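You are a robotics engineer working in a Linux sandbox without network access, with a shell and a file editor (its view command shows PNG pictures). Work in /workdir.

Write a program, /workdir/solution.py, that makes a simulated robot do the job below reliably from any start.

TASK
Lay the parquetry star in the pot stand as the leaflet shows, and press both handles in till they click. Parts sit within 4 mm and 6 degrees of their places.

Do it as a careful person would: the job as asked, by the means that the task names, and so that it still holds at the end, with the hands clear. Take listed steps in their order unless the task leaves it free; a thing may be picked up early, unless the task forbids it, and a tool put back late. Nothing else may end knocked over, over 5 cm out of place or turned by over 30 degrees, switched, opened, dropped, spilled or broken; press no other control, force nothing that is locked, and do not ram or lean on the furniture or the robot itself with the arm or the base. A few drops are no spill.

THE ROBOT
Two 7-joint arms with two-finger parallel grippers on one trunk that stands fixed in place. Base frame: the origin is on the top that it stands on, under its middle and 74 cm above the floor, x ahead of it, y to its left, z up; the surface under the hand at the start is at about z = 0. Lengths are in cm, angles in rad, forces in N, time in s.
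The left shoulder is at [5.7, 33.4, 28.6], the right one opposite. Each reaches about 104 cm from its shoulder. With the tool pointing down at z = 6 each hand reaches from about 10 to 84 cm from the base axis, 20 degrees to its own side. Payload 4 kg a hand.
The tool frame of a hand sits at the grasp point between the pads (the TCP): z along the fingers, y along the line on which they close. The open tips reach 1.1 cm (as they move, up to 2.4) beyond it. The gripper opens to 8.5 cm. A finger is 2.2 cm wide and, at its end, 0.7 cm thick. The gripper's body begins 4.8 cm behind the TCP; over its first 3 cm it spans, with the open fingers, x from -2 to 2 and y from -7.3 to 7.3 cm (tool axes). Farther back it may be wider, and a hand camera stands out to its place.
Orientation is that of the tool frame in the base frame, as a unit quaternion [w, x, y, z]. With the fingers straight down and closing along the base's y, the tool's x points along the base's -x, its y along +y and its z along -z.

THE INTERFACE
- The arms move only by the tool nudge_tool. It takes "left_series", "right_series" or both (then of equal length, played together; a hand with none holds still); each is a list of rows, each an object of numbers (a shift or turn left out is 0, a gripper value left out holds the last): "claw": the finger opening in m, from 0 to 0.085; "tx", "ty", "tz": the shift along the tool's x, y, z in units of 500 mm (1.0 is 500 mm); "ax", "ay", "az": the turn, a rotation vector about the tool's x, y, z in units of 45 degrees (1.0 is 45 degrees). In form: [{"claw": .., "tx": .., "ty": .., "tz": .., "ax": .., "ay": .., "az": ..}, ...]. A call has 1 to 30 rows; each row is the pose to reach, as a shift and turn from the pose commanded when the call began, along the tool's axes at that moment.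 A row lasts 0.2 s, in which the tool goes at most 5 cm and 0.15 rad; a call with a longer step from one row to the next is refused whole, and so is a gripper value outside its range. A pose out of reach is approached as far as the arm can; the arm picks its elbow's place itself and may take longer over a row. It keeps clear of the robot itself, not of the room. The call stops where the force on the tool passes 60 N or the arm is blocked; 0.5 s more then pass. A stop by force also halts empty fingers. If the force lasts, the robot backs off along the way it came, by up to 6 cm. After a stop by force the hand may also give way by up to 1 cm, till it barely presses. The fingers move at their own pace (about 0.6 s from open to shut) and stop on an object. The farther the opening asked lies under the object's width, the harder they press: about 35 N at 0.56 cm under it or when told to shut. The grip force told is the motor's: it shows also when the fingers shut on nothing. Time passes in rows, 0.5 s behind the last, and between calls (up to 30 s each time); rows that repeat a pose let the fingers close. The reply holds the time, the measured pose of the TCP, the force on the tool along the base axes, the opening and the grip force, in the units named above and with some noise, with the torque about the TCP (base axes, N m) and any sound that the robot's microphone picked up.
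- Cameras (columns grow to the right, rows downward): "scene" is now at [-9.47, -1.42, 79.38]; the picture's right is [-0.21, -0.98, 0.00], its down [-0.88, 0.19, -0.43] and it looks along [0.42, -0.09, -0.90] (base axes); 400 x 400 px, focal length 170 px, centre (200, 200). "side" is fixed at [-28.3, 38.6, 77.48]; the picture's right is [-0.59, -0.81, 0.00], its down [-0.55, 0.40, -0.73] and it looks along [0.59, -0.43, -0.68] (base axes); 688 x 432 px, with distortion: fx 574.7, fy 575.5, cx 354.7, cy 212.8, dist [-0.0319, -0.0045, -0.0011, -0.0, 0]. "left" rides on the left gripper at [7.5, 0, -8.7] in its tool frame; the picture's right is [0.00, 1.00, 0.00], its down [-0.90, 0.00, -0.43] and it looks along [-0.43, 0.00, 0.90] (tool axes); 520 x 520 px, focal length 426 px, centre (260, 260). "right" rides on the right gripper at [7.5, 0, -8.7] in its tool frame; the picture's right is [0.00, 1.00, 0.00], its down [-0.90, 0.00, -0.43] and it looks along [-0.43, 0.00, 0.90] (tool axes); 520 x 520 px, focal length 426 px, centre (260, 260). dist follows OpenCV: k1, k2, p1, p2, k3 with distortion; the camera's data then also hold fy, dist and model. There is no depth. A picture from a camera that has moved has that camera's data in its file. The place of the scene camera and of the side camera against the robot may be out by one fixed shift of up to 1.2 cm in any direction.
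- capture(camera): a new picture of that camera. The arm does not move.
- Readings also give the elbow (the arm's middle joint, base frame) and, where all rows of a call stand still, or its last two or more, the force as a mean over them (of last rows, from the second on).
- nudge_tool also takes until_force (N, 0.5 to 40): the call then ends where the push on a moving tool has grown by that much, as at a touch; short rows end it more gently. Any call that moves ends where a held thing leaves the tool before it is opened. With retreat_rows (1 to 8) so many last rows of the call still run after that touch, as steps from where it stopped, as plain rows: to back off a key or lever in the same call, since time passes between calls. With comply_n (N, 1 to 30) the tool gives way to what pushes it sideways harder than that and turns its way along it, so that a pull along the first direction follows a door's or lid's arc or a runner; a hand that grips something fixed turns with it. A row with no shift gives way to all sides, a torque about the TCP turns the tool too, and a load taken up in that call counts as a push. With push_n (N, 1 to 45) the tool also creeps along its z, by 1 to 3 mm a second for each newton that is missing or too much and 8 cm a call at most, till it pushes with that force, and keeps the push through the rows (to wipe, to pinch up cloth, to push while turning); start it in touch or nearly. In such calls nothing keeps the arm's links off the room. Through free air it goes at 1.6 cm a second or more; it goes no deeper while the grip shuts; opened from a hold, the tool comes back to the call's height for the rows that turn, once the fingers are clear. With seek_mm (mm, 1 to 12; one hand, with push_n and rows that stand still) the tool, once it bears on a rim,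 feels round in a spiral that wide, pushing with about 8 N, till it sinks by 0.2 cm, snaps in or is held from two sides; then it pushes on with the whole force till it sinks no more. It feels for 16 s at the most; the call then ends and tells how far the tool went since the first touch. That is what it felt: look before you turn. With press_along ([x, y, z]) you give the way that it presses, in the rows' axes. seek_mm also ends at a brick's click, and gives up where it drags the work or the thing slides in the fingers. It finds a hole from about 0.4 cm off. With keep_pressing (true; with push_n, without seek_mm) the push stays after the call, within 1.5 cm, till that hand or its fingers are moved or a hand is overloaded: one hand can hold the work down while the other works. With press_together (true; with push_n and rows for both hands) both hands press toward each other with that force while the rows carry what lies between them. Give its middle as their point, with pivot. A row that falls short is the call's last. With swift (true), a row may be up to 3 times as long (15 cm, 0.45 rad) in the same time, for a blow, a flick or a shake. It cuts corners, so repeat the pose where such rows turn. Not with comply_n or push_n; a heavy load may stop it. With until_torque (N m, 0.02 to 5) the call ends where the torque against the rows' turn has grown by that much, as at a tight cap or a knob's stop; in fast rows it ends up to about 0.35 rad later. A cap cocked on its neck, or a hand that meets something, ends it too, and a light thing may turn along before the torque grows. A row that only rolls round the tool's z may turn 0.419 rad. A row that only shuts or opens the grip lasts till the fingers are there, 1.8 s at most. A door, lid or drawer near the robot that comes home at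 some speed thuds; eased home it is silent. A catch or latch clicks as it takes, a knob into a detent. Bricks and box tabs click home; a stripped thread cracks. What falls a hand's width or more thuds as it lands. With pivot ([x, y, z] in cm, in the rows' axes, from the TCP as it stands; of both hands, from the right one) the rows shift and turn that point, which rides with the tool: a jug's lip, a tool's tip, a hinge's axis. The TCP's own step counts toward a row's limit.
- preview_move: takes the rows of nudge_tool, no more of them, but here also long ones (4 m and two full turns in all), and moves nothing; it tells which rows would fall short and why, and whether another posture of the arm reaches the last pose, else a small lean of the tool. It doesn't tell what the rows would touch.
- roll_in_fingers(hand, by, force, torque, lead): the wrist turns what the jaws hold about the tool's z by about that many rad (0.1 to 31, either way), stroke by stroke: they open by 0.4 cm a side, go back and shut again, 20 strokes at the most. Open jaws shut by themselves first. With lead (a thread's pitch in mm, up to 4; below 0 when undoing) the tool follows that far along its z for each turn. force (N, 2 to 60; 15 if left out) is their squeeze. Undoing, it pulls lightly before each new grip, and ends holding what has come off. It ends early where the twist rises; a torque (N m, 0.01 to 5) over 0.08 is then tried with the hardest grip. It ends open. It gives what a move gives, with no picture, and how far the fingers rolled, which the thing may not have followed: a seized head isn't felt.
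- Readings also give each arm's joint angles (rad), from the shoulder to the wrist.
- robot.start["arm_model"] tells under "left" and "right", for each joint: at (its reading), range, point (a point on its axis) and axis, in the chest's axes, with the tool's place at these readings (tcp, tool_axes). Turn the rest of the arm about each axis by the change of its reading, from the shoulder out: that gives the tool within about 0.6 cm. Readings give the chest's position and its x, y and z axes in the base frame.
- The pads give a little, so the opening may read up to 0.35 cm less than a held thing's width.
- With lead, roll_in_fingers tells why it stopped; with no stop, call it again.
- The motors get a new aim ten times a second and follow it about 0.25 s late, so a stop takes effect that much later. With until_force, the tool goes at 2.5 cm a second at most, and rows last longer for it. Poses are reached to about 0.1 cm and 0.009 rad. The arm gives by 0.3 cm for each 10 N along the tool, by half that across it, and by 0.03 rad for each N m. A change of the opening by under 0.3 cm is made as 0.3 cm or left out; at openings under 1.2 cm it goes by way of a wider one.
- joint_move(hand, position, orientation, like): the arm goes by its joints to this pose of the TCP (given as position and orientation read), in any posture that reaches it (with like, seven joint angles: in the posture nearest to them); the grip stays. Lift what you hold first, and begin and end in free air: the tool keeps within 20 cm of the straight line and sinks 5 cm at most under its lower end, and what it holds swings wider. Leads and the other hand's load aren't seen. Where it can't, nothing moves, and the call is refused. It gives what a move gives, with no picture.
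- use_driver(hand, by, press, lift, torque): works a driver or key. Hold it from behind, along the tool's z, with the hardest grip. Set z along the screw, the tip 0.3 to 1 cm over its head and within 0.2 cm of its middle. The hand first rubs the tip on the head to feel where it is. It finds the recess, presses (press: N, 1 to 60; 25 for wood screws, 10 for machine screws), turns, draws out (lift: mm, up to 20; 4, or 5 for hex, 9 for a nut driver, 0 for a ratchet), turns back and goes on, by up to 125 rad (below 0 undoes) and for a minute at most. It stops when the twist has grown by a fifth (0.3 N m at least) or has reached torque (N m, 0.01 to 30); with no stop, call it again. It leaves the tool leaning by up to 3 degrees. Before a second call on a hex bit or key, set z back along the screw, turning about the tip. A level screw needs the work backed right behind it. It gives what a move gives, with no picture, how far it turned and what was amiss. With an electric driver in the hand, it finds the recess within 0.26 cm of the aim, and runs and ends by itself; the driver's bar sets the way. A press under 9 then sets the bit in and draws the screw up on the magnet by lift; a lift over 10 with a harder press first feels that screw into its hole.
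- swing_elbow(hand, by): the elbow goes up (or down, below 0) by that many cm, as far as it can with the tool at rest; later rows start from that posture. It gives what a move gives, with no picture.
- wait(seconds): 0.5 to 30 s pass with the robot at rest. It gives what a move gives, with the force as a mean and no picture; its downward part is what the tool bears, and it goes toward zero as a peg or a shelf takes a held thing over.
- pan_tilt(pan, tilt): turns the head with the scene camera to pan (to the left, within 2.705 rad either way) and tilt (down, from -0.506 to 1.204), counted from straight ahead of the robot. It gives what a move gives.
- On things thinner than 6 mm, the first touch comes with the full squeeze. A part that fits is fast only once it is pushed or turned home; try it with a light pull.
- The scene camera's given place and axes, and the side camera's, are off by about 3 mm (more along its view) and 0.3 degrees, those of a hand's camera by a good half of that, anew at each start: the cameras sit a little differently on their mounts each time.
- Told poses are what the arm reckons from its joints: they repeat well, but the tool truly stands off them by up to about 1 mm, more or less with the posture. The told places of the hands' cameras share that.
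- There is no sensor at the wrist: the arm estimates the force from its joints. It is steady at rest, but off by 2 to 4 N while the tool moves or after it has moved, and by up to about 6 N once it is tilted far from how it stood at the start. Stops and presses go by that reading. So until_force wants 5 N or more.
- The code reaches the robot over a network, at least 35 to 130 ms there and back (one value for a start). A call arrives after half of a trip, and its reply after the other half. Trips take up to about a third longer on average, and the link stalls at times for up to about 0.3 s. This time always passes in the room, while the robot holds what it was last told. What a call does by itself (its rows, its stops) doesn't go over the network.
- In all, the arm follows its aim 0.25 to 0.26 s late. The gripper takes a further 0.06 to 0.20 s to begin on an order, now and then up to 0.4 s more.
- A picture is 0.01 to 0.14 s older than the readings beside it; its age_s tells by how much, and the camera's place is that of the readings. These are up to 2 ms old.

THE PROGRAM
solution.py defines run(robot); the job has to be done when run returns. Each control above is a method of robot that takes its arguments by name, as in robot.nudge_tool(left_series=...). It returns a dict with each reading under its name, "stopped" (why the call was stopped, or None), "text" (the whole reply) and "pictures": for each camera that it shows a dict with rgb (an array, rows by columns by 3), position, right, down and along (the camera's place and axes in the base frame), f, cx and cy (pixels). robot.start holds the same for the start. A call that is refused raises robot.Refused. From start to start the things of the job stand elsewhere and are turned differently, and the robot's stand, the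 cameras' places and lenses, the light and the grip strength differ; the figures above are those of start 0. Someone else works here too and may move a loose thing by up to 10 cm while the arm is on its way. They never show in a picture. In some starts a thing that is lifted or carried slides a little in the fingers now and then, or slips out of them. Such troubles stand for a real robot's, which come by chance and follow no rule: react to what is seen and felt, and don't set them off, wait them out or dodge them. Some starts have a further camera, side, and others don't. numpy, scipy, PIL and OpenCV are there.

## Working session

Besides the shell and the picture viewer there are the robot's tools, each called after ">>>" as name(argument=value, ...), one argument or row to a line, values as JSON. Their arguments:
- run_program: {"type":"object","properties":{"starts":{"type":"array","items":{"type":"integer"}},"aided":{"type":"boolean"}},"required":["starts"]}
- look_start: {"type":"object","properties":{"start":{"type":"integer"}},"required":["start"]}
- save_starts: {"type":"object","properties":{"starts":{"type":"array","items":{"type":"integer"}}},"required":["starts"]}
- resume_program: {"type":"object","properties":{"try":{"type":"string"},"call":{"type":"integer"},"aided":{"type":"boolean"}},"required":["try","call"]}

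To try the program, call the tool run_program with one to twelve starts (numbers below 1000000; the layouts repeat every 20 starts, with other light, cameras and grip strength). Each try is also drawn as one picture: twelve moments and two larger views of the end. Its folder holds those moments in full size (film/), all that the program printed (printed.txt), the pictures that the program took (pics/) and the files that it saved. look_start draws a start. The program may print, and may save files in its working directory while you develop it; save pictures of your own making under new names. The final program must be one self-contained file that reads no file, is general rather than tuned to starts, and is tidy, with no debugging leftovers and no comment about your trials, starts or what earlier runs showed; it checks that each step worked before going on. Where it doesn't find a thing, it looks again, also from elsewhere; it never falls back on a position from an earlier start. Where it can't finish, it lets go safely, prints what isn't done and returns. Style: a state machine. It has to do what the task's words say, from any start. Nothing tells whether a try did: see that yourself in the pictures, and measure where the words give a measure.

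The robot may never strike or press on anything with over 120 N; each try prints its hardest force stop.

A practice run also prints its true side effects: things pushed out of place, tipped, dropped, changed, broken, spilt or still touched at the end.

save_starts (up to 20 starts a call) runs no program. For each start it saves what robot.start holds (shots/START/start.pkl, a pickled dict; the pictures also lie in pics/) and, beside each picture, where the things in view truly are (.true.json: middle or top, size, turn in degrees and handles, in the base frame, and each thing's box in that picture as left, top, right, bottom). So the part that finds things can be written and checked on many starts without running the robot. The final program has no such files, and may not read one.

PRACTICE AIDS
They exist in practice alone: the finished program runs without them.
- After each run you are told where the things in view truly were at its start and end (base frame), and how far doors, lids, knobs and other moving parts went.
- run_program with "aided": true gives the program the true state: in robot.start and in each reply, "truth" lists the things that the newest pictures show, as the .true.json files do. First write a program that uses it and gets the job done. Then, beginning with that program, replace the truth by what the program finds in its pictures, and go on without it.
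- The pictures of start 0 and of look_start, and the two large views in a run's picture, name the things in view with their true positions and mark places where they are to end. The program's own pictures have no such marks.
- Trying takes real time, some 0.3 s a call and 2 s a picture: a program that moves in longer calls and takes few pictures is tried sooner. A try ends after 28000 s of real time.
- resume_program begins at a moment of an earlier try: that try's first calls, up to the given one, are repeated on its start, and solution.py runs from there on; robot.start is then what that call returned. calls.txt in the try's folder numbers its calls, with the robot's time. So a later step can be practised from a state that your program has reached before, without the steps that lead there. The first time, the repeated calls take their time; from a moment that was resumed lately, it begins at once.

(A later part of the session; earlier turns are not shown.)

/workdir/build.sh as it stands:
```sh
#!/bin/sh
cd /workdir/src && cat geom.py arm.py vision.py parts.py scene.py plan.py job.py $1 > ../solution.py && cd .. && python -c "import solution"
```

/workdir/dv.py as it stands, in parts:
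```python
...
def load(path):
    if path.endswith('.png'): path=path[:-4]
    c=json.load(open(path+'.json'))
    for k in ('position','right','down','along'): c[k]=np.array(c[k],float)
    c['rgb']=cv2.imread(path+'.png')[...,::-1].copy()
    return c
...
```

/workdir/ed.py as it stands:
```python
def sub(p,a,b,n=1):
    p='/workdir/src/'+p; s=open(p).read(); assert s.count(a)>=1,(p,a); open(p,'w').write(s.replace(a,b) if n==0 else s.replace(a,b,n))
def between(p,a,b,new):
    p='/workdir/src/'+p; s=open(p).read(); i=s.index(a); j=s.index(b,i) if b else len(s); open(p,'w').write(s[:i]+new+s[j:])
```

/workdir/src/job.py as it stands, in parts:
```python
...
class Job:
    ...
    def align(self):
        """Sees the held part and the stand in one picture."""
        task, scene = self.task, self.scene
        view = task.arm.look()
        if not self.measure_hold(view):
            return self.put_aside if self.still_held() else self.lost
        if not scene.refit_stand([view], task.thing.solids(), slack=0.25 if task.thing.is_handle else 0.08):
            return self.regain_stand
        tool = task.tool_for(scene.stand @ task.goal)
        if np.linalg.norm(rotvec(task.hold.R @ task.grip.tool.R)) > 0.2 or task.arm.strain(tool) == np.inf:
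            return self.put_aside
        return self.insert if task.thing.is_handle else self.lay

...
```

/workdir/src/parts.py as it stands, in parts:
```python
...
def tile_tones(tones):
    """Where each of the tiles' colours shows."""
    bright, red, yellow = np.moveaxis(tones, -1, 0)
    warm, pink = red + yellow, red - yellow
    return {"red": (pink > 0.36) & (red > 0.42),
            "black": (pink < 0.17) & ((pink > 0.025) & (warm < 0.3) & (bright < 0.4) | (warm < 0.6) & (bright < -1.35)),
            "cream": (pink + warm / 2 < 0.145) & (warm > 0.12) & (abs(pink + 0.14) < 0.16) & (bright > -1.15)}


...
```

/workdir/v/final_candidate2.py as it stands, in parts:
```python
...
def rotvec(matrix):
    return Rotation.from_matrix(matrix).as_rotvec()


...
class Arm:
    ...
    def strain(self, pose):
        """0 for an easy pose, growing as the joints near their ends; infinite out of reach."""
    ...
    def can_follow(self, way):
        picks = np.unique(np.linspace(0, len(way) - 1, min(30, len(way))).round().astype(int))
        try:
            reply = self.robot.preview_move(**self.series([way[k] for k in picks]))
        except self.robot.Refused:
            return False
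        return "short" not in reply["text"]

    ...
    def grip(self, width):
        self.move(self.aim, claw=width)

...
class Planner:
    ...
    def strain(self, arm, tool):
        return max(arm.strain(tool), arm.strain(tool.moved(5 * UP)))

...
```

```bash
cd /workdir && cat src/plan.py src/arm.py
```

```text
# ---------------------------------------------------------------- choosing grips and places

class Grip:
    """A way to hold a part: the tool's pose in the part's frame, and the finger openings."""

    def __init__(self, tool, width, opening, cost=0.0, fits=True):
        self.tool, self.width, self.opening, self.cost = tool, width, opening, cost
        self.fits = fits


def tile_grips():
    """By the top of two opposite sides, so that the finger tips stay above the tiles already laid;
    or deeper, aslant or by two corners, only to move a tile that is hard to reach."""
    def deep(yaw, pitch, width, cost):
        tool = hand_down((abs(np.sin(rad(pitch))) - 0.95) * UP, rad(yaw), rad(pitch)).backed(finger_reach(width))
        return Grip(tool, width, width + 1.1, cost, fits=False)

    grips, reach = [], finger_reach(TILE_WIDTH)
    for yaw in (30, -30, 150, -150):
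        for slide, depth, opening, cost in ((0, 0.5, 4.7, 0), (0, 0.5, 4.1, 0.5), (0, 0.35, 4.3, 1.5),
                                            (0.7, 0.5, 4.1, 2), (-0.7, 0.5, 4.1, 2)):
            tool = hand_down(slide * heading(rad(yaw)) + (reach - depth) * UP, rad(yaw))
            grips.append(Grip(tool, TILE_WIDTH, opening, cost))
        grips += [deep(yaw, pitch, TILE_WIDTH, 0) for pitch in (-30, -18, 18, 30)]
    return grips + [deep(yaw, pitch, width, 2) for yaw, width in ((0, 4.0), (180, 4.0), (90, 6.65), (-90, 6.65))
                    for pitch in (0, -20, 20)]


def handle_grips():
    """By the bar's ends, which leaves the pegs in view to be fitted; or in other ways, only to move it."""
    grips = []
    for side in (0, np.pi):
        for slant in (52, 61, 70):
            R = hand_down([0, 0, 0], side, -rad(slant)).R
            tool = Pose(-R @ [0.5, 0, finger_reach(BAR_LENGTH) - 0.22], R)
            grips.append(Grip(tool, BAR_LENGTH, 8.3, abs(slant - 61) / 60))
        for slant, offset in itertools.product(rad([0, 35, 80, 95, 110, 125, 140]), (0.5, -0.5)):
            R = hand_down([0, 0, 0], side, -slant).R
            tool = Pose(-R @ [offset, 0, finger_reach(BAR_LENGTH) - 0.25], R)
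            grips.append(Grip(tool, BAR_LENGTH, 8.2, 1.6, fits=False))
        for slant, pitch, (depth, opening) in itertools.product(
                rad([0, 50, -50, 70, -70, 90, -90, 110, -110, 130, -130]), rad([0, -22, 22]), ((0.4, 2.8), (0.2, 2.2))):
            R = rot_y(slant) @ hand_down([0, 0, 0], side + np.pi / 2, pitch).R
            tool = Pose(-R[:, 2] * (finger_reach(BAR_WIDTH) - depth + 0.7 * abs(pitch)), R)
            grips.append(Grip(tool, BAR_WIDTH, opening, 2 - 4 * depth + 2 * abs(pitch), fits=False))
    return grips


TILE_GRIPS, HANDLE_GRIPS = tile_grips(), handle_grips()


class Task:
    """One part's trip: the arm, the grip, and its place in the stand or a spot to put it down."""

    def __init__(self, cost, arm, thing, grip, place=None, goal=None):
        self.cost, self.arm, self.thing, self.grip, self.place, self.goal = cost, arm, thing, grip, place, goal
        self.hold = self.taken = grip.tool.inverse()
        self.origin, self.swings = thing.pose, False

    def grasp(self):
        return self.thing.pose @ self.grip.tool

    def tool_for(self, pose):
        """The tool's pose that puts the held part at this pose."""
        return pose @ self.hold.inverse()


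class Shove:
    """A push with shut fingers, from one tool pose to another, that moves a part into the open."""

    def __init__(self, cost, arm, thing, start, end):
        self.cost, self.arm, self.thing, self.start, self.end = cost, arm, thing, start, end


class Planner:
    FAILURE_LIMIT = 9

    def __init__(self, scene, arms):
        self.scene, self.arms = scene, arms
        self.refused = set()
        self.busy, self.may_swing = None, False

    def strain(self, arm, tool):
        return max(arm.strain(tool), arm.strain(tool.moved(5 * UP)))

    def carries(self, task, tool):
        """Whether the part can be carried to this tool pose; a swing is high, and the last resort."""
        return self.may_swing or task.swings or task.arm.carries_low(task.grasp(), tool)

    def graspable(self, thing, grip, room):
        """Whether the hand has room to come in and shut."""
        tool = thing.pose @ grip.tool
        way_in = [tool.backed(d)(hand_points(grip.opening + 0.3)) for d in (0, 1, 3, 6)]
        return room.gap(tool(hand_points(grip.width)), 0.1) > 0 and room.gap(np.vstack(way_in), 0.1) > 0.06

    def grasps(self, thing, room, to_fit=False):
        """The tasks, without a goal yet, by which the part can be taken up; the best first."""
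        tasks = []
        for grip in HANDLE_GRIPS if thing.is_handle else TILE_GRIPS:
            tool = thing.pose @ grip.tool
            lean = np.pi - tool.tilt
            if lean < rad(75 if thing.is_handle and grip.fits else 42) and (grip.fits or not to_fit):
                cost = grip.cost + (0 if grip.fits else 2 * lean)
                tasks += [Task(cost + self.strain(arm, tool) + (arm is thing.failed_arm), arm, thing, grip)
                          for arm in self.arms if (arm, thing, grip) not in self.refused]
        return (task for task in sorted(tasks, key=lambda task: task.cost)
                if task.cost < np.inf and self.graspable(thing, task.grip, room))

    def fittings(self, task, places, room):
        """The ways in which the task's grip can bring its part to one of the places."""
        ways = []
        for place in places if task.grip.fits else ():
            for pose in (place.pose, place.pose @ HALF_TURN):
                goal = self.scene.stand @ pose
                tool = task.tool_for(goal.moved((0 if task.thing.is_handle else 0.8) * UP))
                strain = self.strain(task.arm, tool)
                if (strain < np.inf and (task.arm, place, round(tool.yaw)) not in self.refused
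                        and room.gap(tool(hand_points(task.grip.opening)), 0.2) > 0.1 and self.carries(task, tool)):
                    cost = task.cost + strain + 0.15 * abs(self.scene.sweep(task.thing.pose.p, goal.p)[1])
                    ways.append(Task(cost, task.arm, task.thing, task.grip, place, pose))
        return ways

    def direct(self, things, places):
        """The best task that brings one of the parts to one of the places; places with few ways go first."""
        ways = []
        for thing in things:
            room = self.scene.room(without=thing)
            for task in self.grasps(thing, room, to_fit=True):
                if any(way.thing is thing and way.arm is task.arm and way.cost < task.cost - 0.3 for way in ways):
                    continue
                task.cost += (3 * thing.failures + 0.01 * flat_distance(thing.pose.p, self.scene.stand.p)
                              + 0.4 * (task.arm is not self.busy))
                ways += self.fittings(task, places, room)
        arms = {place: len({way.arm for way in ways if way.place is place}) for place in places}
        return min(ways, key=lambda way: way.cost + 1.5 * arms[way.place], default=None)

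    def spots(self, near, room):
        """Free, level spots on the board or the table, the nearest first."""
        points = lattice((14, 46), (-48, 48), (0, 0), 2) + [0, self.scene.board.p[1], 0]
        patch = ring(np.vstack([polygon(4.7, 12), polygon(2.6, 6), polygon(0.5, 3)]), 0.0)[:, 0]
        tried = []
        for p in sorted(points, key=lambda p: flat_distance(p, near)):
            if any(flat_distance(p, other) < 3.5 for other in tried):
                continue
            levels = self.scene.level(p + patch)
            if np.ptp(levels) == 0 and levels[0] <= BOARD_TOP and room.gap(p + patch + (levels[0] + 0.8) * UP) > 0.7:
                tried.append(p)
                yield p + levels[0] * UP

    def rests(self, task, p, room):
        """The poses in which the task's part can be put down on the spot, each with its cost."""
        for yaw in rad(np.arange(0, 360, 45)):
            if task.thing.is_handle:
                poses = [Pose(p + 0.65 * UP, rot_z(yaw) @ rot_y(side * np.pi / 2)) for side in (-1, 1)]
                goal = min(poses, key=lambda pose: task.tool_for(pose).R[2, 2])
            else:
                goal = Pose(p + TILE_THICKNESS * UP, rot_z(yaw))
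            tool = task.tool_for(goal.moved(0.2 * UP))
            cost = self.strain(task.arm, tool)
            if (cost < 1.5 and room.gap(tool(hand_points(task.grip.width + 0.8)), 0.1) > 0.05
                    and self.carries(task, tool)):
                yield cost, goal

    def resting_poses(self, task):
        """The easiest pose on each of the nearest free spots."""
        room = self.scene.room(without=task.thing)
        for p in itertools.islice(self.spots(task.thing.pose.p, room), 0, 20, 4):
            yield from (goal for _, goal in sorted(self.rests(task, p, room), key=lambda pair: pair[0])[:1])

    def set_aside(self, task, places):
        """The task with a free spot for its goal, from which the part can then be brought to one of the places."""
        thing, room, ways = task.thing, self.scene.room(without=task.thing), []
        for count, p in enumerate(itertools.islice(self.spots(thing.pose.p, room), 30)):
            for cost, goal in self.rests(task, p, room):
                onward = [way.cost for first in self.grasps(Thing(thing.kind, goal), room, to_fit=True)
                          for way in self.fittings(first, places, room)] if places else []
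                if onward or not places:
                    ways.append((cost + min(onward, default=0) + 0.1 * count, goal))
            if ways and min(cost for cost, _ in ways) < 0.6 + 0.3 * count:
                break
        if not ways:
            return None
        return Task(task.cost, task.arm, thing, task.grip, goal=min(ways, key=lambda way: way[0])[1])

    def detour(self, things, places):
        """A task that moves one of the parts to where it can be taken better."""
        for thing in sorted(things, key=lambda thing: thing.failures):
            for task in itertools.islice(self.grasps(thing, self.scene.room(without=thing)), 5):
                aside = self.set_aside(task, places)
                if aside:
                    return aside
        return None

    def shove(self, thing):
        """The push that leaves the part most in the open, or None."""
        scene, room, fingers = self.scene, self.scene.room(without=thing), hand_points(0.0)
        points, middle = thing.pose(thing.points()), thing.pose(thing.middle)
        body = thing.pose(thing.middle + 0.85 * thing.body) + 0.15 * UP
        around = ring(polygon(4.8, 16), 0.0)[:, 0] + (points[:, 2].min() + 0.5) * UP
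        shoves = []
        for yaw, length, arm, (turned, half) in itertools.product(
                rad(np.arange(0, 360, 15)), (1.5, 3.0), self.arms, ((np.pi / 2, 0.7), (0, 1.1))):
            way = heading(yaw)
            along, across, _ = ((points - middle) @ rot_z(yaw)).T
            front = np.abs(across) < 1.2
            if not front.any() or room.gap(np.vstack([body + t * length * way for t in (0.3, 0.6, 1)]), 0.1) < 0:
                continue
            for z in np.arange(max(points[front, 2].max() - 1.0, 0.25), points[front, 2].max() - 0.3, 0.15):
                behind = along[front & (points[:, 2] > z)].min() - half
                p = middle * [1, 1, 0] + behind * way + (z + finger_reach(0)) * UP
                touch = min((hand_down(p, yaw + turned + side) for side in (0, np.pi)), key=arm.strain)
                start, end = touch.moved(-0.7 * way), touch.moved(length * way)
                stroke = np.vstack([pose(fingers) for pose in (start, touch, touch.moved(length / 2 * way), end)])
                if room.gap(stroke, 0.2) > 0.15:
                    target = (middle + length * way) * [1, 1, 0]
                    crowded = np.mean([room.gap((target + spot)[None], 0.1) < 0 for spot in around])
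                    cost = (4 * crowded + 2 * scene.level(target) / STAND_TOP - 3 * abs(way @ thing.pose.R[:, 2])
                            + 0.3 * max(arm.strain(start), arm.strain(end)) + half
                            + 0.02 * flat_distance(target, scene.board.p)
                            + 0.4 * max(0.0, scene.leaflet.inverse()(target)[0] + 7))
                    shoves.append(Shove(cost + 2 * ((arm, thing, "shove") in self.refused), arm, thing, start, end))
                    break
        return min((shove for shove in shoves if shove.cost < np.inf), key=lambda shove: shove.cost, default=None)

    def wanted(self):
        """The loose parts to deal with now: any that lie on the stand, else those of the step that is due."""
        scene = self.scene
        things = [thing for thing in scene.loose if thing.failures < self.FAILURE_LIMIT]
        return ([thing for thing in things if scene.over_stand(thing)]
                or [thing for thing in things if thing.kind == scene.open_places()[0].kind])

    def next_task(self):
        things, places = self.wanted(), self.scene.open_places()
        astray = any(self.scene.over_stand(thing) for thing in things)
        fitting = not astray or (len(things) == 1 and things[0].kind == places[0].kind)
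        for self.may_swing in (False, True):
            task = (fitting and self.direct(things, places)) or self.detour(things, [] if astray else places)
            if task:
                task.swings = self.may_swing
                break
        self.may_swing = False
        return task

    def make_room(self, thing):
        """A task that takes one of the part's neighbours away."""
        return self.detour([other for other in self.scene.loose
                            if other is not thing and flat_distance(thing.pose.p, other.pose.p) < 7], [])


# ---------------------------------------------------------------- arms

JOINT_LIMITS = np.array([3.05, 2.19, 3.05, 2.53, 3.05, 2.04, 3.05])
OPEN = 8.5
SHELF_FRONT, SHELF_BOTTOM, WRIST_RADIUS = 43.0, 65.0, 8.5


def finger_reach(width):
    """How far the finger tips stand out beyond the tool point at this opening."""
    return float(np.interp(width, [0, 1.3, 2.5, 3.6, 4.5, 5.5, 7.0, 8.5],
                           [2.40, 2.43, 2.40, 2.29, 2.17, 1.99, 1.61, 1.10]))


class Arm:
    """One arm: its readings, a simple model of its joints, and its moves."""

    def __init__(self, robot, side):
        self.robot, self.side = robot, side
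        model = robot.start["arm_model"][side]
        points = np.array(model["point"]) + robot.start["chest position"]
        self.links = list(zip(points, np.array(model["axis"]), model["at"]))
        self.tip = Pose(np.add(model["tcp"], robot.start["chest position"]), np.transpose(model["tool_axes"]))
        self.shoulder = np.array([points[0, 0], points[0, 1], points[1, 2]])
        self.upper = np.linalg.norm(points[3] - points[1])
        self.fore = np.linalg.norm(points[5] - points[3])
        self.hand = np.linalg.norm(np.array(model["tcp"]) - model["point"][5])
        self.sign = -np.sign(model["axis"][0][2])
        self.mount, self.tint = Pose([0, 0, 0]), None
        self.heard = ""
        self.read(robot.start)
        self.aim = self.pose

    def read(self, reply):
        w, x, y, z = reply[self.side + "_orientation"]
        self.pose = Pose(reply[self.side + "_position"], Rotation.from_quat([x, y, z, w]).as_matrix())
        self.width = reply[self.side + "_width"]
        self.force = np.array(reply[self.side + "_force"])
        self.joints = np.array(reply[self.side + "_joint angles"])
        self.stopped = reply["stopped"]
        self.heard += " ".join(str(v) for k, v in reply.items() if "sound" in k or "heard" in k)

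    def heard_click(self):
        return "snap" in self.heard or "click" in self.heard

    def bearing(self, p):
        return float(np.arctan2(p[1] - self.shoulder[1], p[0] - self.shoulder[0]))

    def posture(self, pose, side=None):
        """Joint angles that reach the pose with the elbow up, or None where it is too far.

        The wrist is bent to the given side, or else to the one that needs little roll."""
        wrist = pose.backed(self.hand).p
        v = wrist - self.shoulder
        d, a, b = np.linalg.norm(v), self.upper, self.fore
        if not abs(a - b) < d < a + b - 0.1:
            return None
        elbow = np.arccos((d * d - a * a - b * b) / (2 * a * b))
        lift = np.arccos(v[2] / d) - np.arccos((a * a + d * d - b * b) / (2 * a * d))
        bearing = self.bearing(wrist)
        M = (rot_z(bearing) @ rot_y(lift + elbow)).T @ pose.R @ rot_z(np.pi)
        side = side or (1.0 if M[0, 2] > -0.5 * abs(M[1, 2]) else -1.0)
        roll = np.arctan2(side * M[1, 2], side * M[0, 2])
        bend = side * np.arccos(np.clip(M[2, 2], -1, 1))
        twist = np.arctan2(side * M[2, 1], -side * M[2, 0])
        s = self.sign
        return np.array([-s * bearing, lift, 0.0, elbow, s * roll, bend, s * twist])

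    def tool_at(self, joints):
        pose = self.tip
        for (point, axis, at), angle in zip(self.links[::-1], joints[::-1]):
            R = turn(axis * (angle - at))
            pose = Pose(point + R @ (pose.p - point), R @ pose.R)
        return pose

    def overreach(self, pose):
        """How far the wrist stands out into the space of the wall shelf over the table."""
        x, _, z = pose.backed(self.hand).p
        below = max(0.0, SHELF_BOTTOM - z)
        return max(0.0, x + np.sqrt(WRIST_RADIUS ** 2 - below ** 2) - SHELF_FRONT) if below < WRIST_RADIUS else 0.0

    def lifted(self, pose, height):
        """The pose raised to the height, and drawn in as far as the arm's length and the shelf need."""
        if height <= pose.p[2]:
            return pose
        pose = pose.moved((height - pose.p[2]) * UP)
        wrist = pose.backed(self.hand).p
        reach = np.sqrt(max(0.0, (self.upper + self.fore - 1) ** 2 - (wrist[2] - self.shoulder[2]) ** 2))
        pose = pose.moved(min(0.0, reach - flat_distance(wrist, self.shoulder)) * heading(self.bearing(wrist)))
        return pose.moved([-self.overreach(pose), 0, 0])

    def strain(self, pose):
        """0 for an easy pose, growing as the joints near their ends; infinite out of reach."""
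        q = self.posture(pose)
        if q is None or self.overreach(pose) > 0.1:
            return np.inf
        room = JOINT_LIMITS - np.abs(q)
        if np.any(room < [0.3, 0.1, 0, 0.04, 0.2, 0.08, 0.09]) or abs(q[0]) > 2.0:
            return np.inf
        apart = min(flat_distance(p, column) for p in pose([(0, 0, -4), (6, 0, -12), (0, 0, -self.hand)])
                    for column in (self.shoulder, self.shoulder * [1, -1, 1], UP))
        if apart < 12:
            return np.inf
        near = np.maximum(0, 1 - np.append(room, apart - 12) / [1, 1, 1, 0.2, 1.5, 0.4, 2.0, 10])
        return float(np.sum(near ** 2) + 2 * max(0, 1 - q[3] / 0.65) + max(0, 1 - abs(q[5]) / 0.3))

    def spin(self, pose, q):
        """The tool's lean off straight down, and its turn counted from the middle of the wrist's range."""
        lean = swing(-UP, pose.R[:, 2])
        wound = 0.0 if q is None else -self.sign * (q[4] + q[6])
        return lean, wound + wrap(Pose(pose.p, turn(-lean) @ pose.R).yaw - self.bearing(pose.p) - wound)

    def way(self, start, joints, goal, via=()):
        """Way points to the goal that keep off the own shoulder and the ends of the wrist's range."""
        (lean_a, spin_a), (lean_b, spin_b) = self.spin(start, joints), self.spin(goal, self.posture(goal))
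        inner = min(28.0, flat_distance(start.p, self.shoulder), flat_distance(goal.p, self.shoulder))
        corners = np.array([start.p, *via, goal.p])
        gone = np.append(0, np.cumsum(np.linalg.norm(np.diff(corners, axis=0), axis=1)))
        n = 1 + int(max(gone[-1] / 3, abs(spin_b - spin_a) / 0.25, np.linalg.norm(lean_b - lean_a) / 0.2))
        way = []
        for t in np.arange(1, n) / n:
            p = np.array([np.interp(t * gone[-1], gone, values) for values in corners.T])
            p += heading(self.bearing(p)) * max(0.0, inner - flat_distance(p, self.shoulder))
            level = hand_down(p, self.bearing(p) + spin_a + t * (spin_b - spin_a))
            way.append(Pose(p, turn(lean_a + t * (lean_b - lean_a)) @ level.R))
        return [start, *way, goal]

    def keeps_wrist(self, way, joints, bend=0.15):
        """Whether the wrist stays bent to the same side all the way."""
        return all(q is not None and q[5] * np.sign(joints[5]) > bend for q in map(self.posture, way[1:]))

    def carries_low(self, start, goal):
        """Whether a straight way leads from one pose to the other, without a swing by the joints."""
        joints = self.posture(start)
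        return self.keeps_wrist([self.lifted(pose, 9) for pose in self.way(start, joints, goal)], joints, 0.22)

    def series(self, poses, claw=None):
        """The poses as rows for this hand; their turns run on past half a turn."""
        rows, last = [], np.zeros(3)
        for pose in poses:
            local = self.aim.inverse() @ pose
            spin = rotvec(local.R)
            last = min((spin, spin - 2 * np.pi * unit(spin)), key=lambda v: np.linalg.norm(v - last))
            rows.append(dict(zip(("tx", "ty", "tz", "ax", "ay", "az"), map(float, [*local.p / 50, *last / rad(45)]))))
            if claw is not None:
                rows[-1]["claw"] = float(np.clip(claw / 100, 0, 0.085))
        return {self.side + "_series": rows}

    def steps(self, way, step, angle):
        """The way cut into steps of at most that length and turn."""
        out, last = [], self.aim
        for pose in way:
            shift, spin = pose.p - last.p, rotvec(pose.R @ last.R.T)
            n = 1 + int(max(np.linalg.norm(shift) / step, np.linalg.norm(spin) / angle))
            out += [Pose(last.p + shift * k / n, turn(spin * k / n) @ last.R) for k in range(1, n + 1)]
            last = pose
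        return out

    def can_follow(self, way):
        picks = np.unique(np.linspace(0, len(way) - 1, min(30, len(way))).round().astype(int))
        try:
            reply = self.robot.preview_move(**self.series([way[k] for k in picks]))
        except self.robot.Refused:
            return False
        return "short" not in reply["text"]

    def can_rise(self, pose):
        return self.can_follow([pose, self.lifted(pose, 14)])

    def is_near(self, goal):
        return np.linalg.norm(self.pose.p - goal.p) < 0.35 and np.linalg.norm(rotvec(self.pose.R @ goal.R.T)) < 0.03

    def settle(self, reply, goal):
        """Takes in the reply to a move, and tells whether the goal was reached."""
        self.read(reply)
        arrived = not self.stopped and self.is_near(goal)
        self.aim = goal if arrived else self.pose
        return arrived

    def follow(self, way, step=4.0, claw=None, hold=0, **options):
        """Moves through the way points, and tells whether the last was reached."""
        poses = self.steps(way, step, 0.13)
        poses += poses[-1:] * hold
        while poses:
            turned = [np.linalg.norm(rotvec(self.aim.R.T @ pose.R)) > 2.6 for pose in poses[:30]]
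            count = turned.index(True) if True in turned else 30
            part, poses = poses[:count], poses[count:]
            if not self.settle(self.robot.nudge_tool(**self.series(part, claw), **options), part[-1]):
                return False
        return True

    def move(self, pose, **options):
        return self.follow([pose], **options)

    def catch_up(self, goal, **options):
        """Goes the rest of the way where the arm has merely lagged behind."""
        return not self.stopped and np.linalg.norm(self.pose.p - goal.p) < 2 and self.move(goal, **options)

    def move_exactly(self, pose, point, tolerance=0.04, **options):
        """Moves there, and corrects until a point of the tool frame lies within the tolerance."""
        arrived = self.move(pose, **options) or self.catch_up(pose, **options)
        for _ in range(7):
            error = pose(point) - self.pose(point)
            if not arrived or np.linalg.norm(error * [1, 1, 0.5]) < tolerance:
                break
            self.aim = pose.moved(-0.6 * error)
            arrived = self.move(pose, **options)
        return arrived

    def grip(self, width):
        self.move(self.aim, claw=width)

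    def raise_elbow(self):
        self.settle(self.robot.swing_elbow(hand=self.side, by=30), self.aim)

    def look(self):
        picture = self.robot.capture(camera=self.side)["pictures"][self.side]
        return View(picture, self.pose, self.width, self.mount, self.tint)

    def swing_to(self, pose, joints):
        """Goes to the pose by the joints, in three legs, and tells whether it is there with the wrist bent alike."""
        legs = [(self.tool_at(q), q) for q in np.linspace(self.joints, joints, 4)[1:-1]]
        for end, like in [*legs, (pose, joints)]:
            x, y, z, w = map(float, Rotation.from_matrix(end.R).as_quat())
            with contextlib.suppress(self.robot.Refused):
                self.settle(self.robot.joint_move(hand=self.side, position=end.p.tolist(), orientation=[w, x, y, z],
                                                  like=like.tolist()), end)
            if self.stopped:
                return False
        return (self.is_near(pose) or self.catch_up(pose)) and self.joints[5] * joints[5] > 0
```

```bash
cd /workdir && cat y5.py y7.py; cat src/dbg.py
```

```text
from rp import *
res=pickle.load(open('tones.pkl','rb'))
lab=np.array([r[3] for r in res]); T=np.array([r[4] for r in res]); W=np.array([r[5] for r in res])
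col={'cream':(0,200,0),'loose cream':(200,200,0),'floor':(255,0,255),'red':(0,0,255),'loose red':(0,120,255),'black':(0,0,0),'loose black':(120,120,120)}
def scatter(x,y,xr,yr,title,extra=None):
    im=np.full((640,640,3),255,np.uint8); f=lambda a,b:(int((a-xr[0])/(xr[1]-xr[0])*640),int(640-(b-yr[0])/(yr[1]-yr[0])*640))
    for g in np.arange(-2,2,.1):
        cv2.line(im,f(g,-9),f(g,9),(225,225,225)); cv2.line(im,f(-9,g),f(9,g),(225,225,225))
        cv2.putText(im,f'{g:.1f}',(f(g,0)[0],635),0,.35,(0,0,0)); cv2.putText(im,f'{g:.1f}',(2,f(0,g)[1]),0,.35,(0,0,0))
    for k in np.random.default_rng(0).permutation(len(x)): cv2.circle(im,f(x[k],y[k]),1,col[lab[k]],-1)
    if extra is not None:
        for a,b in extra: cv2.circle(im,f(a,b),2,(255,0,0),-1)
    cv2.putText(im,title,(40,20),0,.6,(0,0,0)); return im
if __name__=='__main__':
    c=lambda T:1.5*T[:,1]-.5*T[:,2]
    ims=[scatter(T[:,1],T[:,2],(-.2,.7),(-.2,.9),'r/g vs g/b',W[:,1:]),scatter(c(T),T[:,0],(-.2,.7),(-1.6,1.4),'crit vs bright',zip(c(W),W[:,0])),
         scatter(T[:,1],W[:,1],(-.1,.6),(.1,.6),'r/g vs wood r/g'),scatter(T[:,1]/W[:,1],T[:,2]/W[:,2],(-.2,1.4),(-.2,1.6),'ratios')]
    mont(ims,'v/a.png',2)
    for k in ('cream','loose cream','floor'):
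        m=lab==k; print(k,m.sum(),np.percentile(c(T[m]),[0,.1,1,5,50,95,99,99.9,100]).round(3).tolist())
    print('wood',np.percentile(c(W),[0,1,50,99,100]))
from rp import *
from multiprocessing import Pool
def one(name):
    try: R=Run(name)
    except Exception: return []
    out=[]
    for l in R.looks:
        if l['state'] in ('approach',) and l['kind']=='cream' and Pose(*l['pose']).tilt<.1:
            v=R.view(l); f=fit_tile(Pose(*l['pose']),[v],True)
            if f.match<.8: continue
            eye=f.pose.inverse()(v.camera.p)
            for a,b in ring(TILE,0.):
                if unit(np.cross(b-a,UP))@unit(eye-a)>.25:
                    P=np.array([a+(b-a)*t-z*UP for t in np.linspace(.2,.8,7) for z in (.4,.65,.9)]); uv=v.project(f.pose(P)); s=v.sees(uv)
                    if s.all(): out.append(np.median(v.tones(v.sample(cv2.blur(v.rgb,(5,5)),uv)),axis=0))
    return out
names=[d.split('/')[1] for d in sorted(glob.glob('runs/*/looks.pkl'))]
seen={n.split('start')[1]:n for n in names if int(n[:3])>=20 and os.path.exists(f'runs/{n}/log.txt') and 'retract' in open(f'runs/{n}/log.txt').readline()}
with Pool(2) as P: X=np.array(sum(P.map(one,list(seen.values())),[]))
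b,r,y=X.T; pink,warm=r-y,r+y
old=tile_tones(X)['cream']; new=(r+.35*y<.298)&(y>.1)&(pink>-.3)&(b>-1.15)
print(len(X),old.mean(),new.mean(),(old|new).mean()); print(np.percentile(X,[1,10,50,90,99],axis=0))


import pickle, time, traceback
np.set_printoptions(precision=2, suppress=True, linewidth=200)
LOG, LOOKS, PERCH = [], [], False
class Spy:
    def __init__(s, r): s.r = r; s.start = r.start; s.Refused = r.Refused; s.n = 0; s.truth = []; s.t = 0; s.events = []
    def __getattr__(s, n):
        def f(**k):
            s.n += 1
            try: d = getattr(s.r, n)(**k)
            except s.Refused as e:
                LOG.append(f'    [{s.n}] {n} REFUSED {str(e)[:160]}'); raise
            T = d.get('truth')
            if T is not None: s.truth = T.get('things', []) if isinstance(T, dict) else T
            s.t = d.get('time_s', s.t)
            if n == 'preview_move':
                if 'short' in d['text']: LOG.append(f'    [{s.n}] preview {d["text"][:260]!r}')
            elif n == 'joint_move': LOG.append(f'    [{s.n}] joint_move {d.get("stopped")} dq {np.abs(np.array(d[k["hand"] + "_joint angles"]) - k["like"]).max():.2f}')
            elif d.get('stopped') or d.get('heard'): LOG.append(f'    [{s.n}] {n} stopped={d.get("stopped")} heard={d.get("heard")} F={d.get("left_force")} {d.get("right_force")}')
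            return d
        return f
def terr(spy, kind, pose):
    P = pose([0, 0, -1.7 if kind == 'handle' else -.65]); T = [t for t in spy.truth if kind in t['name']]
    if not T: return ''
    t = min(T, key=lambda t: flat_distance(P, t['centre']))
    yaw = np.degrees(pose.yaw if kind != 'handle' else np.arctan2(pose.R[1, 1], pose.R[0, 1]) + np.pi / 2)
    return f"err {P - t['centre']} yaw {wrap(yaw - t['yaw'], 180):.1f} tilt {np.degrees(pose.tilt):.1f}/{t['tilt']}"
def run(robot):
    spy = Spy(robot); job = Job(spy); cur = ['']; t0 = time.time()
    for arm in job.arms:
        def look(arm=arm, old=arm.look):
            v = old(); LOOKS.append(dict(n=spy.n, side=arm.side, tool=(arm.pose.p, arm.pose.R), width=arm.width, state=cur[0], truth=spy.truth, cam=np.array(v.picture['position']),
                kind=job.task and job.task.thing.kind, pose=job.task and (job.task.thing.pose.p, job.task.thing.pose.R), hold=job.task and (job.task.hold.p, job.task.hold.R),
                stand=job.scene.stand and (job.scene.stand.p, job.scene.stand.R), filled=[p.filled for p in job.scene.places], place=job.task and job.task.place and job.scene.places.index(job.task.place),
                taken=job.task and (job.task.taken.p, job.task.taken.R), cplace=job.place and job.scene.places.index(job.place))); return v
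        arm.look = look
        def settle(reply, goal, arm=arm, old=arm.settle):
            ok = old(reply, goal)
            if not ok and not arm.stopped and cur[0] != 'press': LOG.append(f'    [{spy.n}] short {arm.side} {arm.pose.p - goal.p} {np.linalg.norm(rotvec(arm.pose.R @ goal.R.T)):.3f} q {arm.joints}')
            return ok
        arm.settle = settle
    names = [n for n in 'retract correct survey choose approach refuse search pick lost carry align put_aside lay withdraw check insert press review inspect regain_stand nudge feel relocate shove slide drag'.split() if hasattr(job, n)]
    for n in names:
        def st(n=n, old=getattr(job, n)):
            cur[0] = n; c0 = time.process_time(); k = len(LOG); n0 = spy.n
            try: nxt = old()
            except Exception as e:
                if not isinstance(e, spy.Refused): LOG.append(traceback.format_exc()); print('EXC', LOG[-1][-300:])
                raise
            t = job.task; info = ''
            if n == 'survey': info = ' '.join(f'{k}:{sum(x.kind == k for x in job.scene.loose)}' for k in ORDER)
            elif n == 'choose' and t and nxt.__name__ == 'approach': info = f'{t.thing.kind} {t.thing.pose.p} {t.arm.side} w{t.grip.width}/{t.grip.opening} cost {t.cost:.1f} -> {job.scene.places.index(t.place) if t.place else t.goal.p} {"SWING" * t.swings}'
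            elif n in ('search', 'shove', 'drag'): info = ' '.join(f'{x.kind} {x.pose.p} {terr(spy, x.kind, x.pose)}' for x in job.scene.loose if flat_distance(x.pose.p, job.thing.pose.p) < 6)
            elif n in ('approach', 'align'): info = terr(spy, t.thing.kind, t.thing.pose)
            if n in ('align', 'lay', 'insert'): d = t.hold @ t.grip.tool; info += f' hold {t.hold.p - t.grip.tool.inverse().p} {np.degrees(rotvec(d.R))} stand {job.scene.stand.p} {np.degrees(job.scene.stand.yaw):.1f}'
            if n in ('check', 'feel'): info = terr(spy, job.place.kind, job.scene.stand @ job.place.pose)
            if n == 'check' and job.place.seen: o = (job.scene.stand @ job.place.pose).inverse() @ job.place.seen; info += f' off {o.p} {np.degrees(o.yaw):.1f}'
            if n == 'inspect': info = ''.join('.ftD'[int(p.filled) + int(p.true) + int(p.home)] for p in job.scene.places) + str([(x.kind, x.pose.p) for x in job.scene.loose if job.scene.over_stand(x)])
            LOG.insert(k, f'{n0:4d} {spy.t:5.0f}s {n}>{nxt.__name__} {info} cpu {time.process_time() - c0:.1f}')
            return nxt
        st.__name__ = n; setattr(job, n, st)
    def lowest_way(arm, way, points, lowest, old=job.lowest_way):
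        w = old(arm, way, points, lowest)
        if cur[0] == 'carry': LOG.append(f'    way n={len(way)} ' + (f'z {max(p.p[2] for p in w):.1f}' if w else 'NONE')) if not w or max(p.p[2] for p in w) > 11 else None
        return w
    job.lowest_way = lowest_way
    if PERCH:
        old_lay = job.lay; rng = np.random.default_rng(int(robot.start['left_position'][0] * 100))
        def lay():
            t = job.task
            if t.thing.kind == 'red' and not t.thing.failures:
                o = unit(t.goal.p * [1, 1, 0]); t.goal = t.goal.moved(rng.uniform(.1, .45) * o + rng.uniform(-.2, .2) * np.cross(UP, o))
            return old_lay()
        job.lay = lay
    job.STEP_LIMIT = 420
    try: job.run()
    except Exception: LOG.append(traceback.format_exc()); print(LOG[-1][-700:])
    open('log.txt', 'w').write('\n'.join(LOG) + '\n')
    S = job.scene; pk = lambda p: p and (p.p, p.R)
    pickle.dump(dict(looks=LOOKS, cams={a.side: (pk(a.mount), a.tint) for a in job.arms}, board=pk(S.board), leaflet=pk(S.leaflet)), open('looks.pkl', 'wb'))
    from collections import Counter
    print(f'{spy.t:.0f}s sim {time.time() - t0:.0f}s real', {k: v for k, v in Counter(l.split()[2].split('>')[0] for l in LOG if l[:4].strip().isdigit()).items() if k not in ('choose', 'carry', 'align', 'check')})
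```

```bash
cd /workdir && cat > y8.py <<'EOF'
from y5 import *
def new(tones):
    bright, red, yellow = np.moveaxis(tones, -1, 0)
    warm, pink = red + yellow, red - yellow
    return {"red": (pink > 0.36) & (red > 0.42),
            "black": (pink < 0.17) & ((pink > 0.025) & (warm < 0.3) & (bright < 0.4) | (warm < 0.6) & (bright < -1.35)),
            "cream": (red + 0.35 * yellow < 0.298) & (abs(pink + 0.14) < 0.16) & (bright > -1.15) & ((yellow > 0.1) | (bright > .45) & (warm > .1))}
def new2(tones):
    bright, red, yellow = np.moveaxis(tones, -1, 0)
    warm, pink = red + yellow, red - yellow
    return {"red": (pink > 0.36) & (red > 0.42),
            "black": (pink < 0.17) & ((pink > 0.025) & (warm < 0.3) & (bright < 0.4) | (warm < 0.6) & (bright < -1.35)),
            "cream": (red + 0.35 * yellow < 0.298) & (warm > .12) & (abs(pink + 0.14) < 0.16) & (bright > -1.15)}
def new3(tones):
    bright, red, yellow = np.moveaxis(tones, -1, 0)
    warm, pink = red + yellow, red - yellow
    return {"red": (pink > 0.36) & (red > 0.42),
            "black": (pink < 0.17) & ((pink > 0.025) & (warm < 0.3) & (bright < 0.4) | (warm < 0.6) & (bright < -1.35)),
            "cream": (red + 0.35 * yellow < 0.298) & (abs(pink + 0.13) < 0.17) & (bright > -1.15) & ((yellow > 0.1) | (bright > .45) & (warm > .1))}
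rng_=np.random.default_rng(0)
for name,f in (('old',tile_tones),('new',new),('new2',new2),('new3',new3)):
    for sd in (0.0,0.015):
        X=T[:,None]+rng_.normal(size=(len(T),40,3))*sd
        S={k:v.mean(1)>.6 for k,v in f(X).items()}
        print(name,sd,' | '.join(f"{k}: "+' '.join(f"{c[0]}{S[c][lab==k].sum()}" for c in S)+f"/{(lab==k).sum()}" for k in col))
    print('   wood', f(W)['cream'].mean())
m=np.char.endswith(lab,'cream')
bad=T[m][~new3(T[m])['cream']]
print(np.round(bad,2)[:60].tolist())
EOF
python y8.py
```

```text
old 0.0 cream: r0 b0 c6992/6997 | loose cream: r0 b0 c522/542 | floor: r5 b1 c120/6971 | red: r5530 b0 c0/5530 | loose red: r1055 b0 c0/1058 | black: r0 b5320 c0/5320 | loose black: r0 b540 c0/540
old 0.015 cream: r0 b0 c6973/6997 | loose cream: r0 b0 c521/542 | floor: r5 b1 c66/6971 | red: r5530 b0 c0/5530 | loose red: r1055 b0 c0/1058 | black: r0 b5320 c0/5320 | loose black: r0 b540 c0/540
   wood 0.0
new 0.0 cream: r0 b0 c6993/6997 | loose cream: r0 b0 c539/542 | floor: r5 b1 c1/6971 | red: r5530 b0 c0/5530 | loose red: r1055 b0 c0/1058 | black: r0 b5320 c0/5320 | loose black: r0 b540 c0/540
new 0.015 cream: r0 b0 c6993/6997 | loose cream: r0 b0 c539/542 | floor: r5 b1 c0/6971 | red: r5530 b0 c0/5530 | loose red: r1055 b0 c0/1058 | black: r0 b5320 c0/5320 | loose black: r0 b540 c0/540
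   wood 0.0
new2 0.0 cream: r0 b0 c6992/6997 | loose cream: r0 b0 c539/542 | floor: r5 b1 c1/6971 | red: r5530 b0 c0/5530 | loose red: r1055 b0 c0/1058 | black: r0 b5320 c0/5320 | loose black: r0 b540 c0/540
new2 0.015 cream: r0 b0 c6991/6997 | loose cream: r0 b0 c539/542 | floor: r5 b1 c1/6971 | red: r5530 b0 c0/5530 | loose red: r1055 b0 c0/1058 | black: r0 b5320 c0/5320 | loose black: r0 b540 c0/540
   wood 0.0
new3 0.0 cream: r0 b0 c6994/6997 | loose cream: r0 b0 c539/542 | floor: r5 b1 c1/6971 | red: r5530 b0 c0/5530 | loose red: r1055 b0 c0/1058 | black: r0 b5320 c0/5320 | loose black: r0 b540 c0/540
new3 0.015 cream: r0 b0 c6993/6997 | loose cream: r0 b0 c539/542 | floor: r5 b1 c1/6971 | red: r5530 b0 c0/5530 | loose red: r1055 b0 c0/1058 | black: r0 b5320 c0/5320 | loose black: r0 b540 c0/540
   wood 0.0
[[-0.28999999165534973, -0.009999999776482582, 0.019999999552965164], [-0.11999999731779099, -0.019999999552965164, -0.009999999776482582], [0.4699999988079071, 0.0, -0.05999999865889549], [0.4699999988079071, 0.0, 0.07999999821186066], [0.8199999928474426, 0.009999999776482582, 0.05999999865889549], [-0.14000000059604645, -0.009999999776482582, 0.0]]
```

```bash
cd /workdir && cat >> y7.py <<'EOF'
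pickle.dump(X,open('sides.pkl','wb'))
EOF
timeout 550 python y7.py; cat > y9.py <<'EOF'
from y5 import *
X=pickle.load(open('sides.pkl','rb'))
def rule(t,k,lim=.298):
    bright, red, yellow = np.moveaxis(t, -1, 0)
    warm, pink = red + yellow, red - yellow
    return (red + 0.35 * yellow < lim - k*np.minimum(bright+.2,0)) & (warm > .12) & (abs(pink + 0.14) < 0.16) & (bright > -1.15)
for lim in (.298,.305):
  for k in (0,.03,.06,.1,.15):
    print(lim,k,'sides',rule(X,k,lim).mean().round(3),{l:f"{rule(T[lab==l],k,lim).sum()}/{(lab==l).sum()}" for l in ('cream','loose cream','floor')},rule(W,k,lim).mean())
print(np.percentile(T[lab=='floor'][:,0],[0,1,10,50,90,100]))
EOF
python y9.py
```

```text
304 0.9144736842105263 0.8519736842105263 0.9210526315789473
[[-1.15  0.02  0.14]
 [-0.97  0.06  0.17]
 [-0.77  0.11  0.25]
 [-0.47  0.21  0.36]
 [-0.29  0.29  0.45]]
0.298 0 sides 0.852 {'cream': '6992/6997', 'loose cream': '539/542', 'floor': '1/6971'} 0.0
0.298 0.03 sides 0.868 {'cream': '6992/6997', 'loose cream': '539/542', 'floor': '1/6971'} 0.0
0.298 0.06 sides 0.888 {'cream': '6992/6997', 'loose cream': '539/542', 'floor': '1/6971'} 0.0
0.298 0.1 sides 0.924 {'cream': '6992/6997', 'loose cream': '539/542', 'floor': '1/6971'} 0.0
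0.298 0.15 sides 0.954 {'cream': '6992/6997', 'loose cream': '539/542', 'floor': '1/6971'} 0.0
0.305 0 sides 0.859 {'cream': '6992/6997', 'loose cream': '539/542', 'floor': '1/6971'} 0.0
0.305 0.03 sides 0.878 {'cream': '6992/6997', 'loose cream': '539/542', 'floor': '1/6971'} 0.0
0.305 0.06 sides 0.895 {'cream': '6992/6997', 'loose cream': '539/542', 'floor': '1/6971'} 0.0
0.305 0.1 sides 0.934 {'cream': '6992/6997', 'loose cream': '539/542', 'floor': '1/6971'} 0.0
0.305 0.15 sides 0.957 {'cream': '6992/6997', 'loose cream': '539/542', 'floor': '1/6971'} 0.0
[-1.43 -1.02 -0.66  0.06  0.38  0.68]
```

```bash
cd /workdir && cat > e3.py <<'EOF'
from ed import *
sub('parts.py','''    warm, pink = red + yellow, red - yellow
    return {"red"''','''    warm, pink = red + yellow, red - yellow
    paler_than_wood = red + 0.35 * yellow + 0.1 * np.minimum(bright + 0.2, 0) < 0.298
    return {"red"''')
sub('parts.py','"cream": (pink + warm / 2 < 0.145) & (warm','"cream": paler_than_wood & (warm')
sub('job.py','''        if np.linalg.norm(rotvec(task.hold.R @ task.grip.tool.R)) > 0.2 or task.arm.strain(tool) == np.inf:
            return self.put_aside
''','''        if np.linalg.norm(rotvec(task.hold.R @ task.grip.tool.R)) > 0.2:
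            return self.put_aside
        if task.arm.strain(tool) == np.inf and not task.arm.can_follow([tool]):
            self.planner.refused.add((task.arm, task.place, round(tool.yaw)))
            return self.put_aside
''')
EOF
python e3.py && ./build.sh dbg.py && sed -n 290,325p src/job.py
```

```text
        arm, touch = self.reach_over(pose.p + 0.7 * np.tan(pose.tilt) * UP)
        if touch is not None:
            arm.move(touch.moved(-0.8 * UP), until_force=6, step=0.2)
            pressed = arm.aim.moved(-0.2 * UP)
            arm.follow([pressed, pressed, pressed.moved(-2.5 * unit(pose.R[:, 2] * [1, 1, 0]))], step=0.2)
            arm.move(arm.aim.moved(3 * UP), step=1.0)
        return self.search

    def inspect(self):
        """Looks over the whole stand: what lies in each place, and whether anything lies astray."""
        scene = self.scene
        views = self.look_over(scene.stand.p, 15.0)
        if len(views) < 2 or not scene.refit_stand(views):
            return self.survey
        for place in scene.places:
            if place.kind != "handle" and not place.perched:
                scene.judge(place, views)
        scene.scan(views)
        scene.adopt_handles()
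        self.inspected = True
        return self.choose

    def pick(self):
        """Grips the part, lifts it a little and checks by the opening that it is held."""
        task = self.task
        arm, grip, grasp = task.arm, task.grip, task.grasp()
        task.origin = task.thing.pose
        if not (arm.keeps_wrist([arm.aim, grasp], arm.joints, 0.0)
                and arm.move(grasp.backed(2.5), claw=grip.opening) and arm.can_follow([grasp])):
            return self.refuse
        if arm.move_exactly(grasp, [0, 0, 2], 0.06, until_force=12):
            arm.grip(grip.width - 0.6)
            self.holding = abs(arm.width - grip.width) < 0.3
            task.hold = task.taken = Pose((arm.pose.inverse() @ task.thing.pose).p * [1, 0, 1], task.hold.R)
        if self.holding and arm.move(arm.aim.moved(2.5 * UP), step=1.0) and self.still_held():
            self.scene.loose.remove(task.thing)
```

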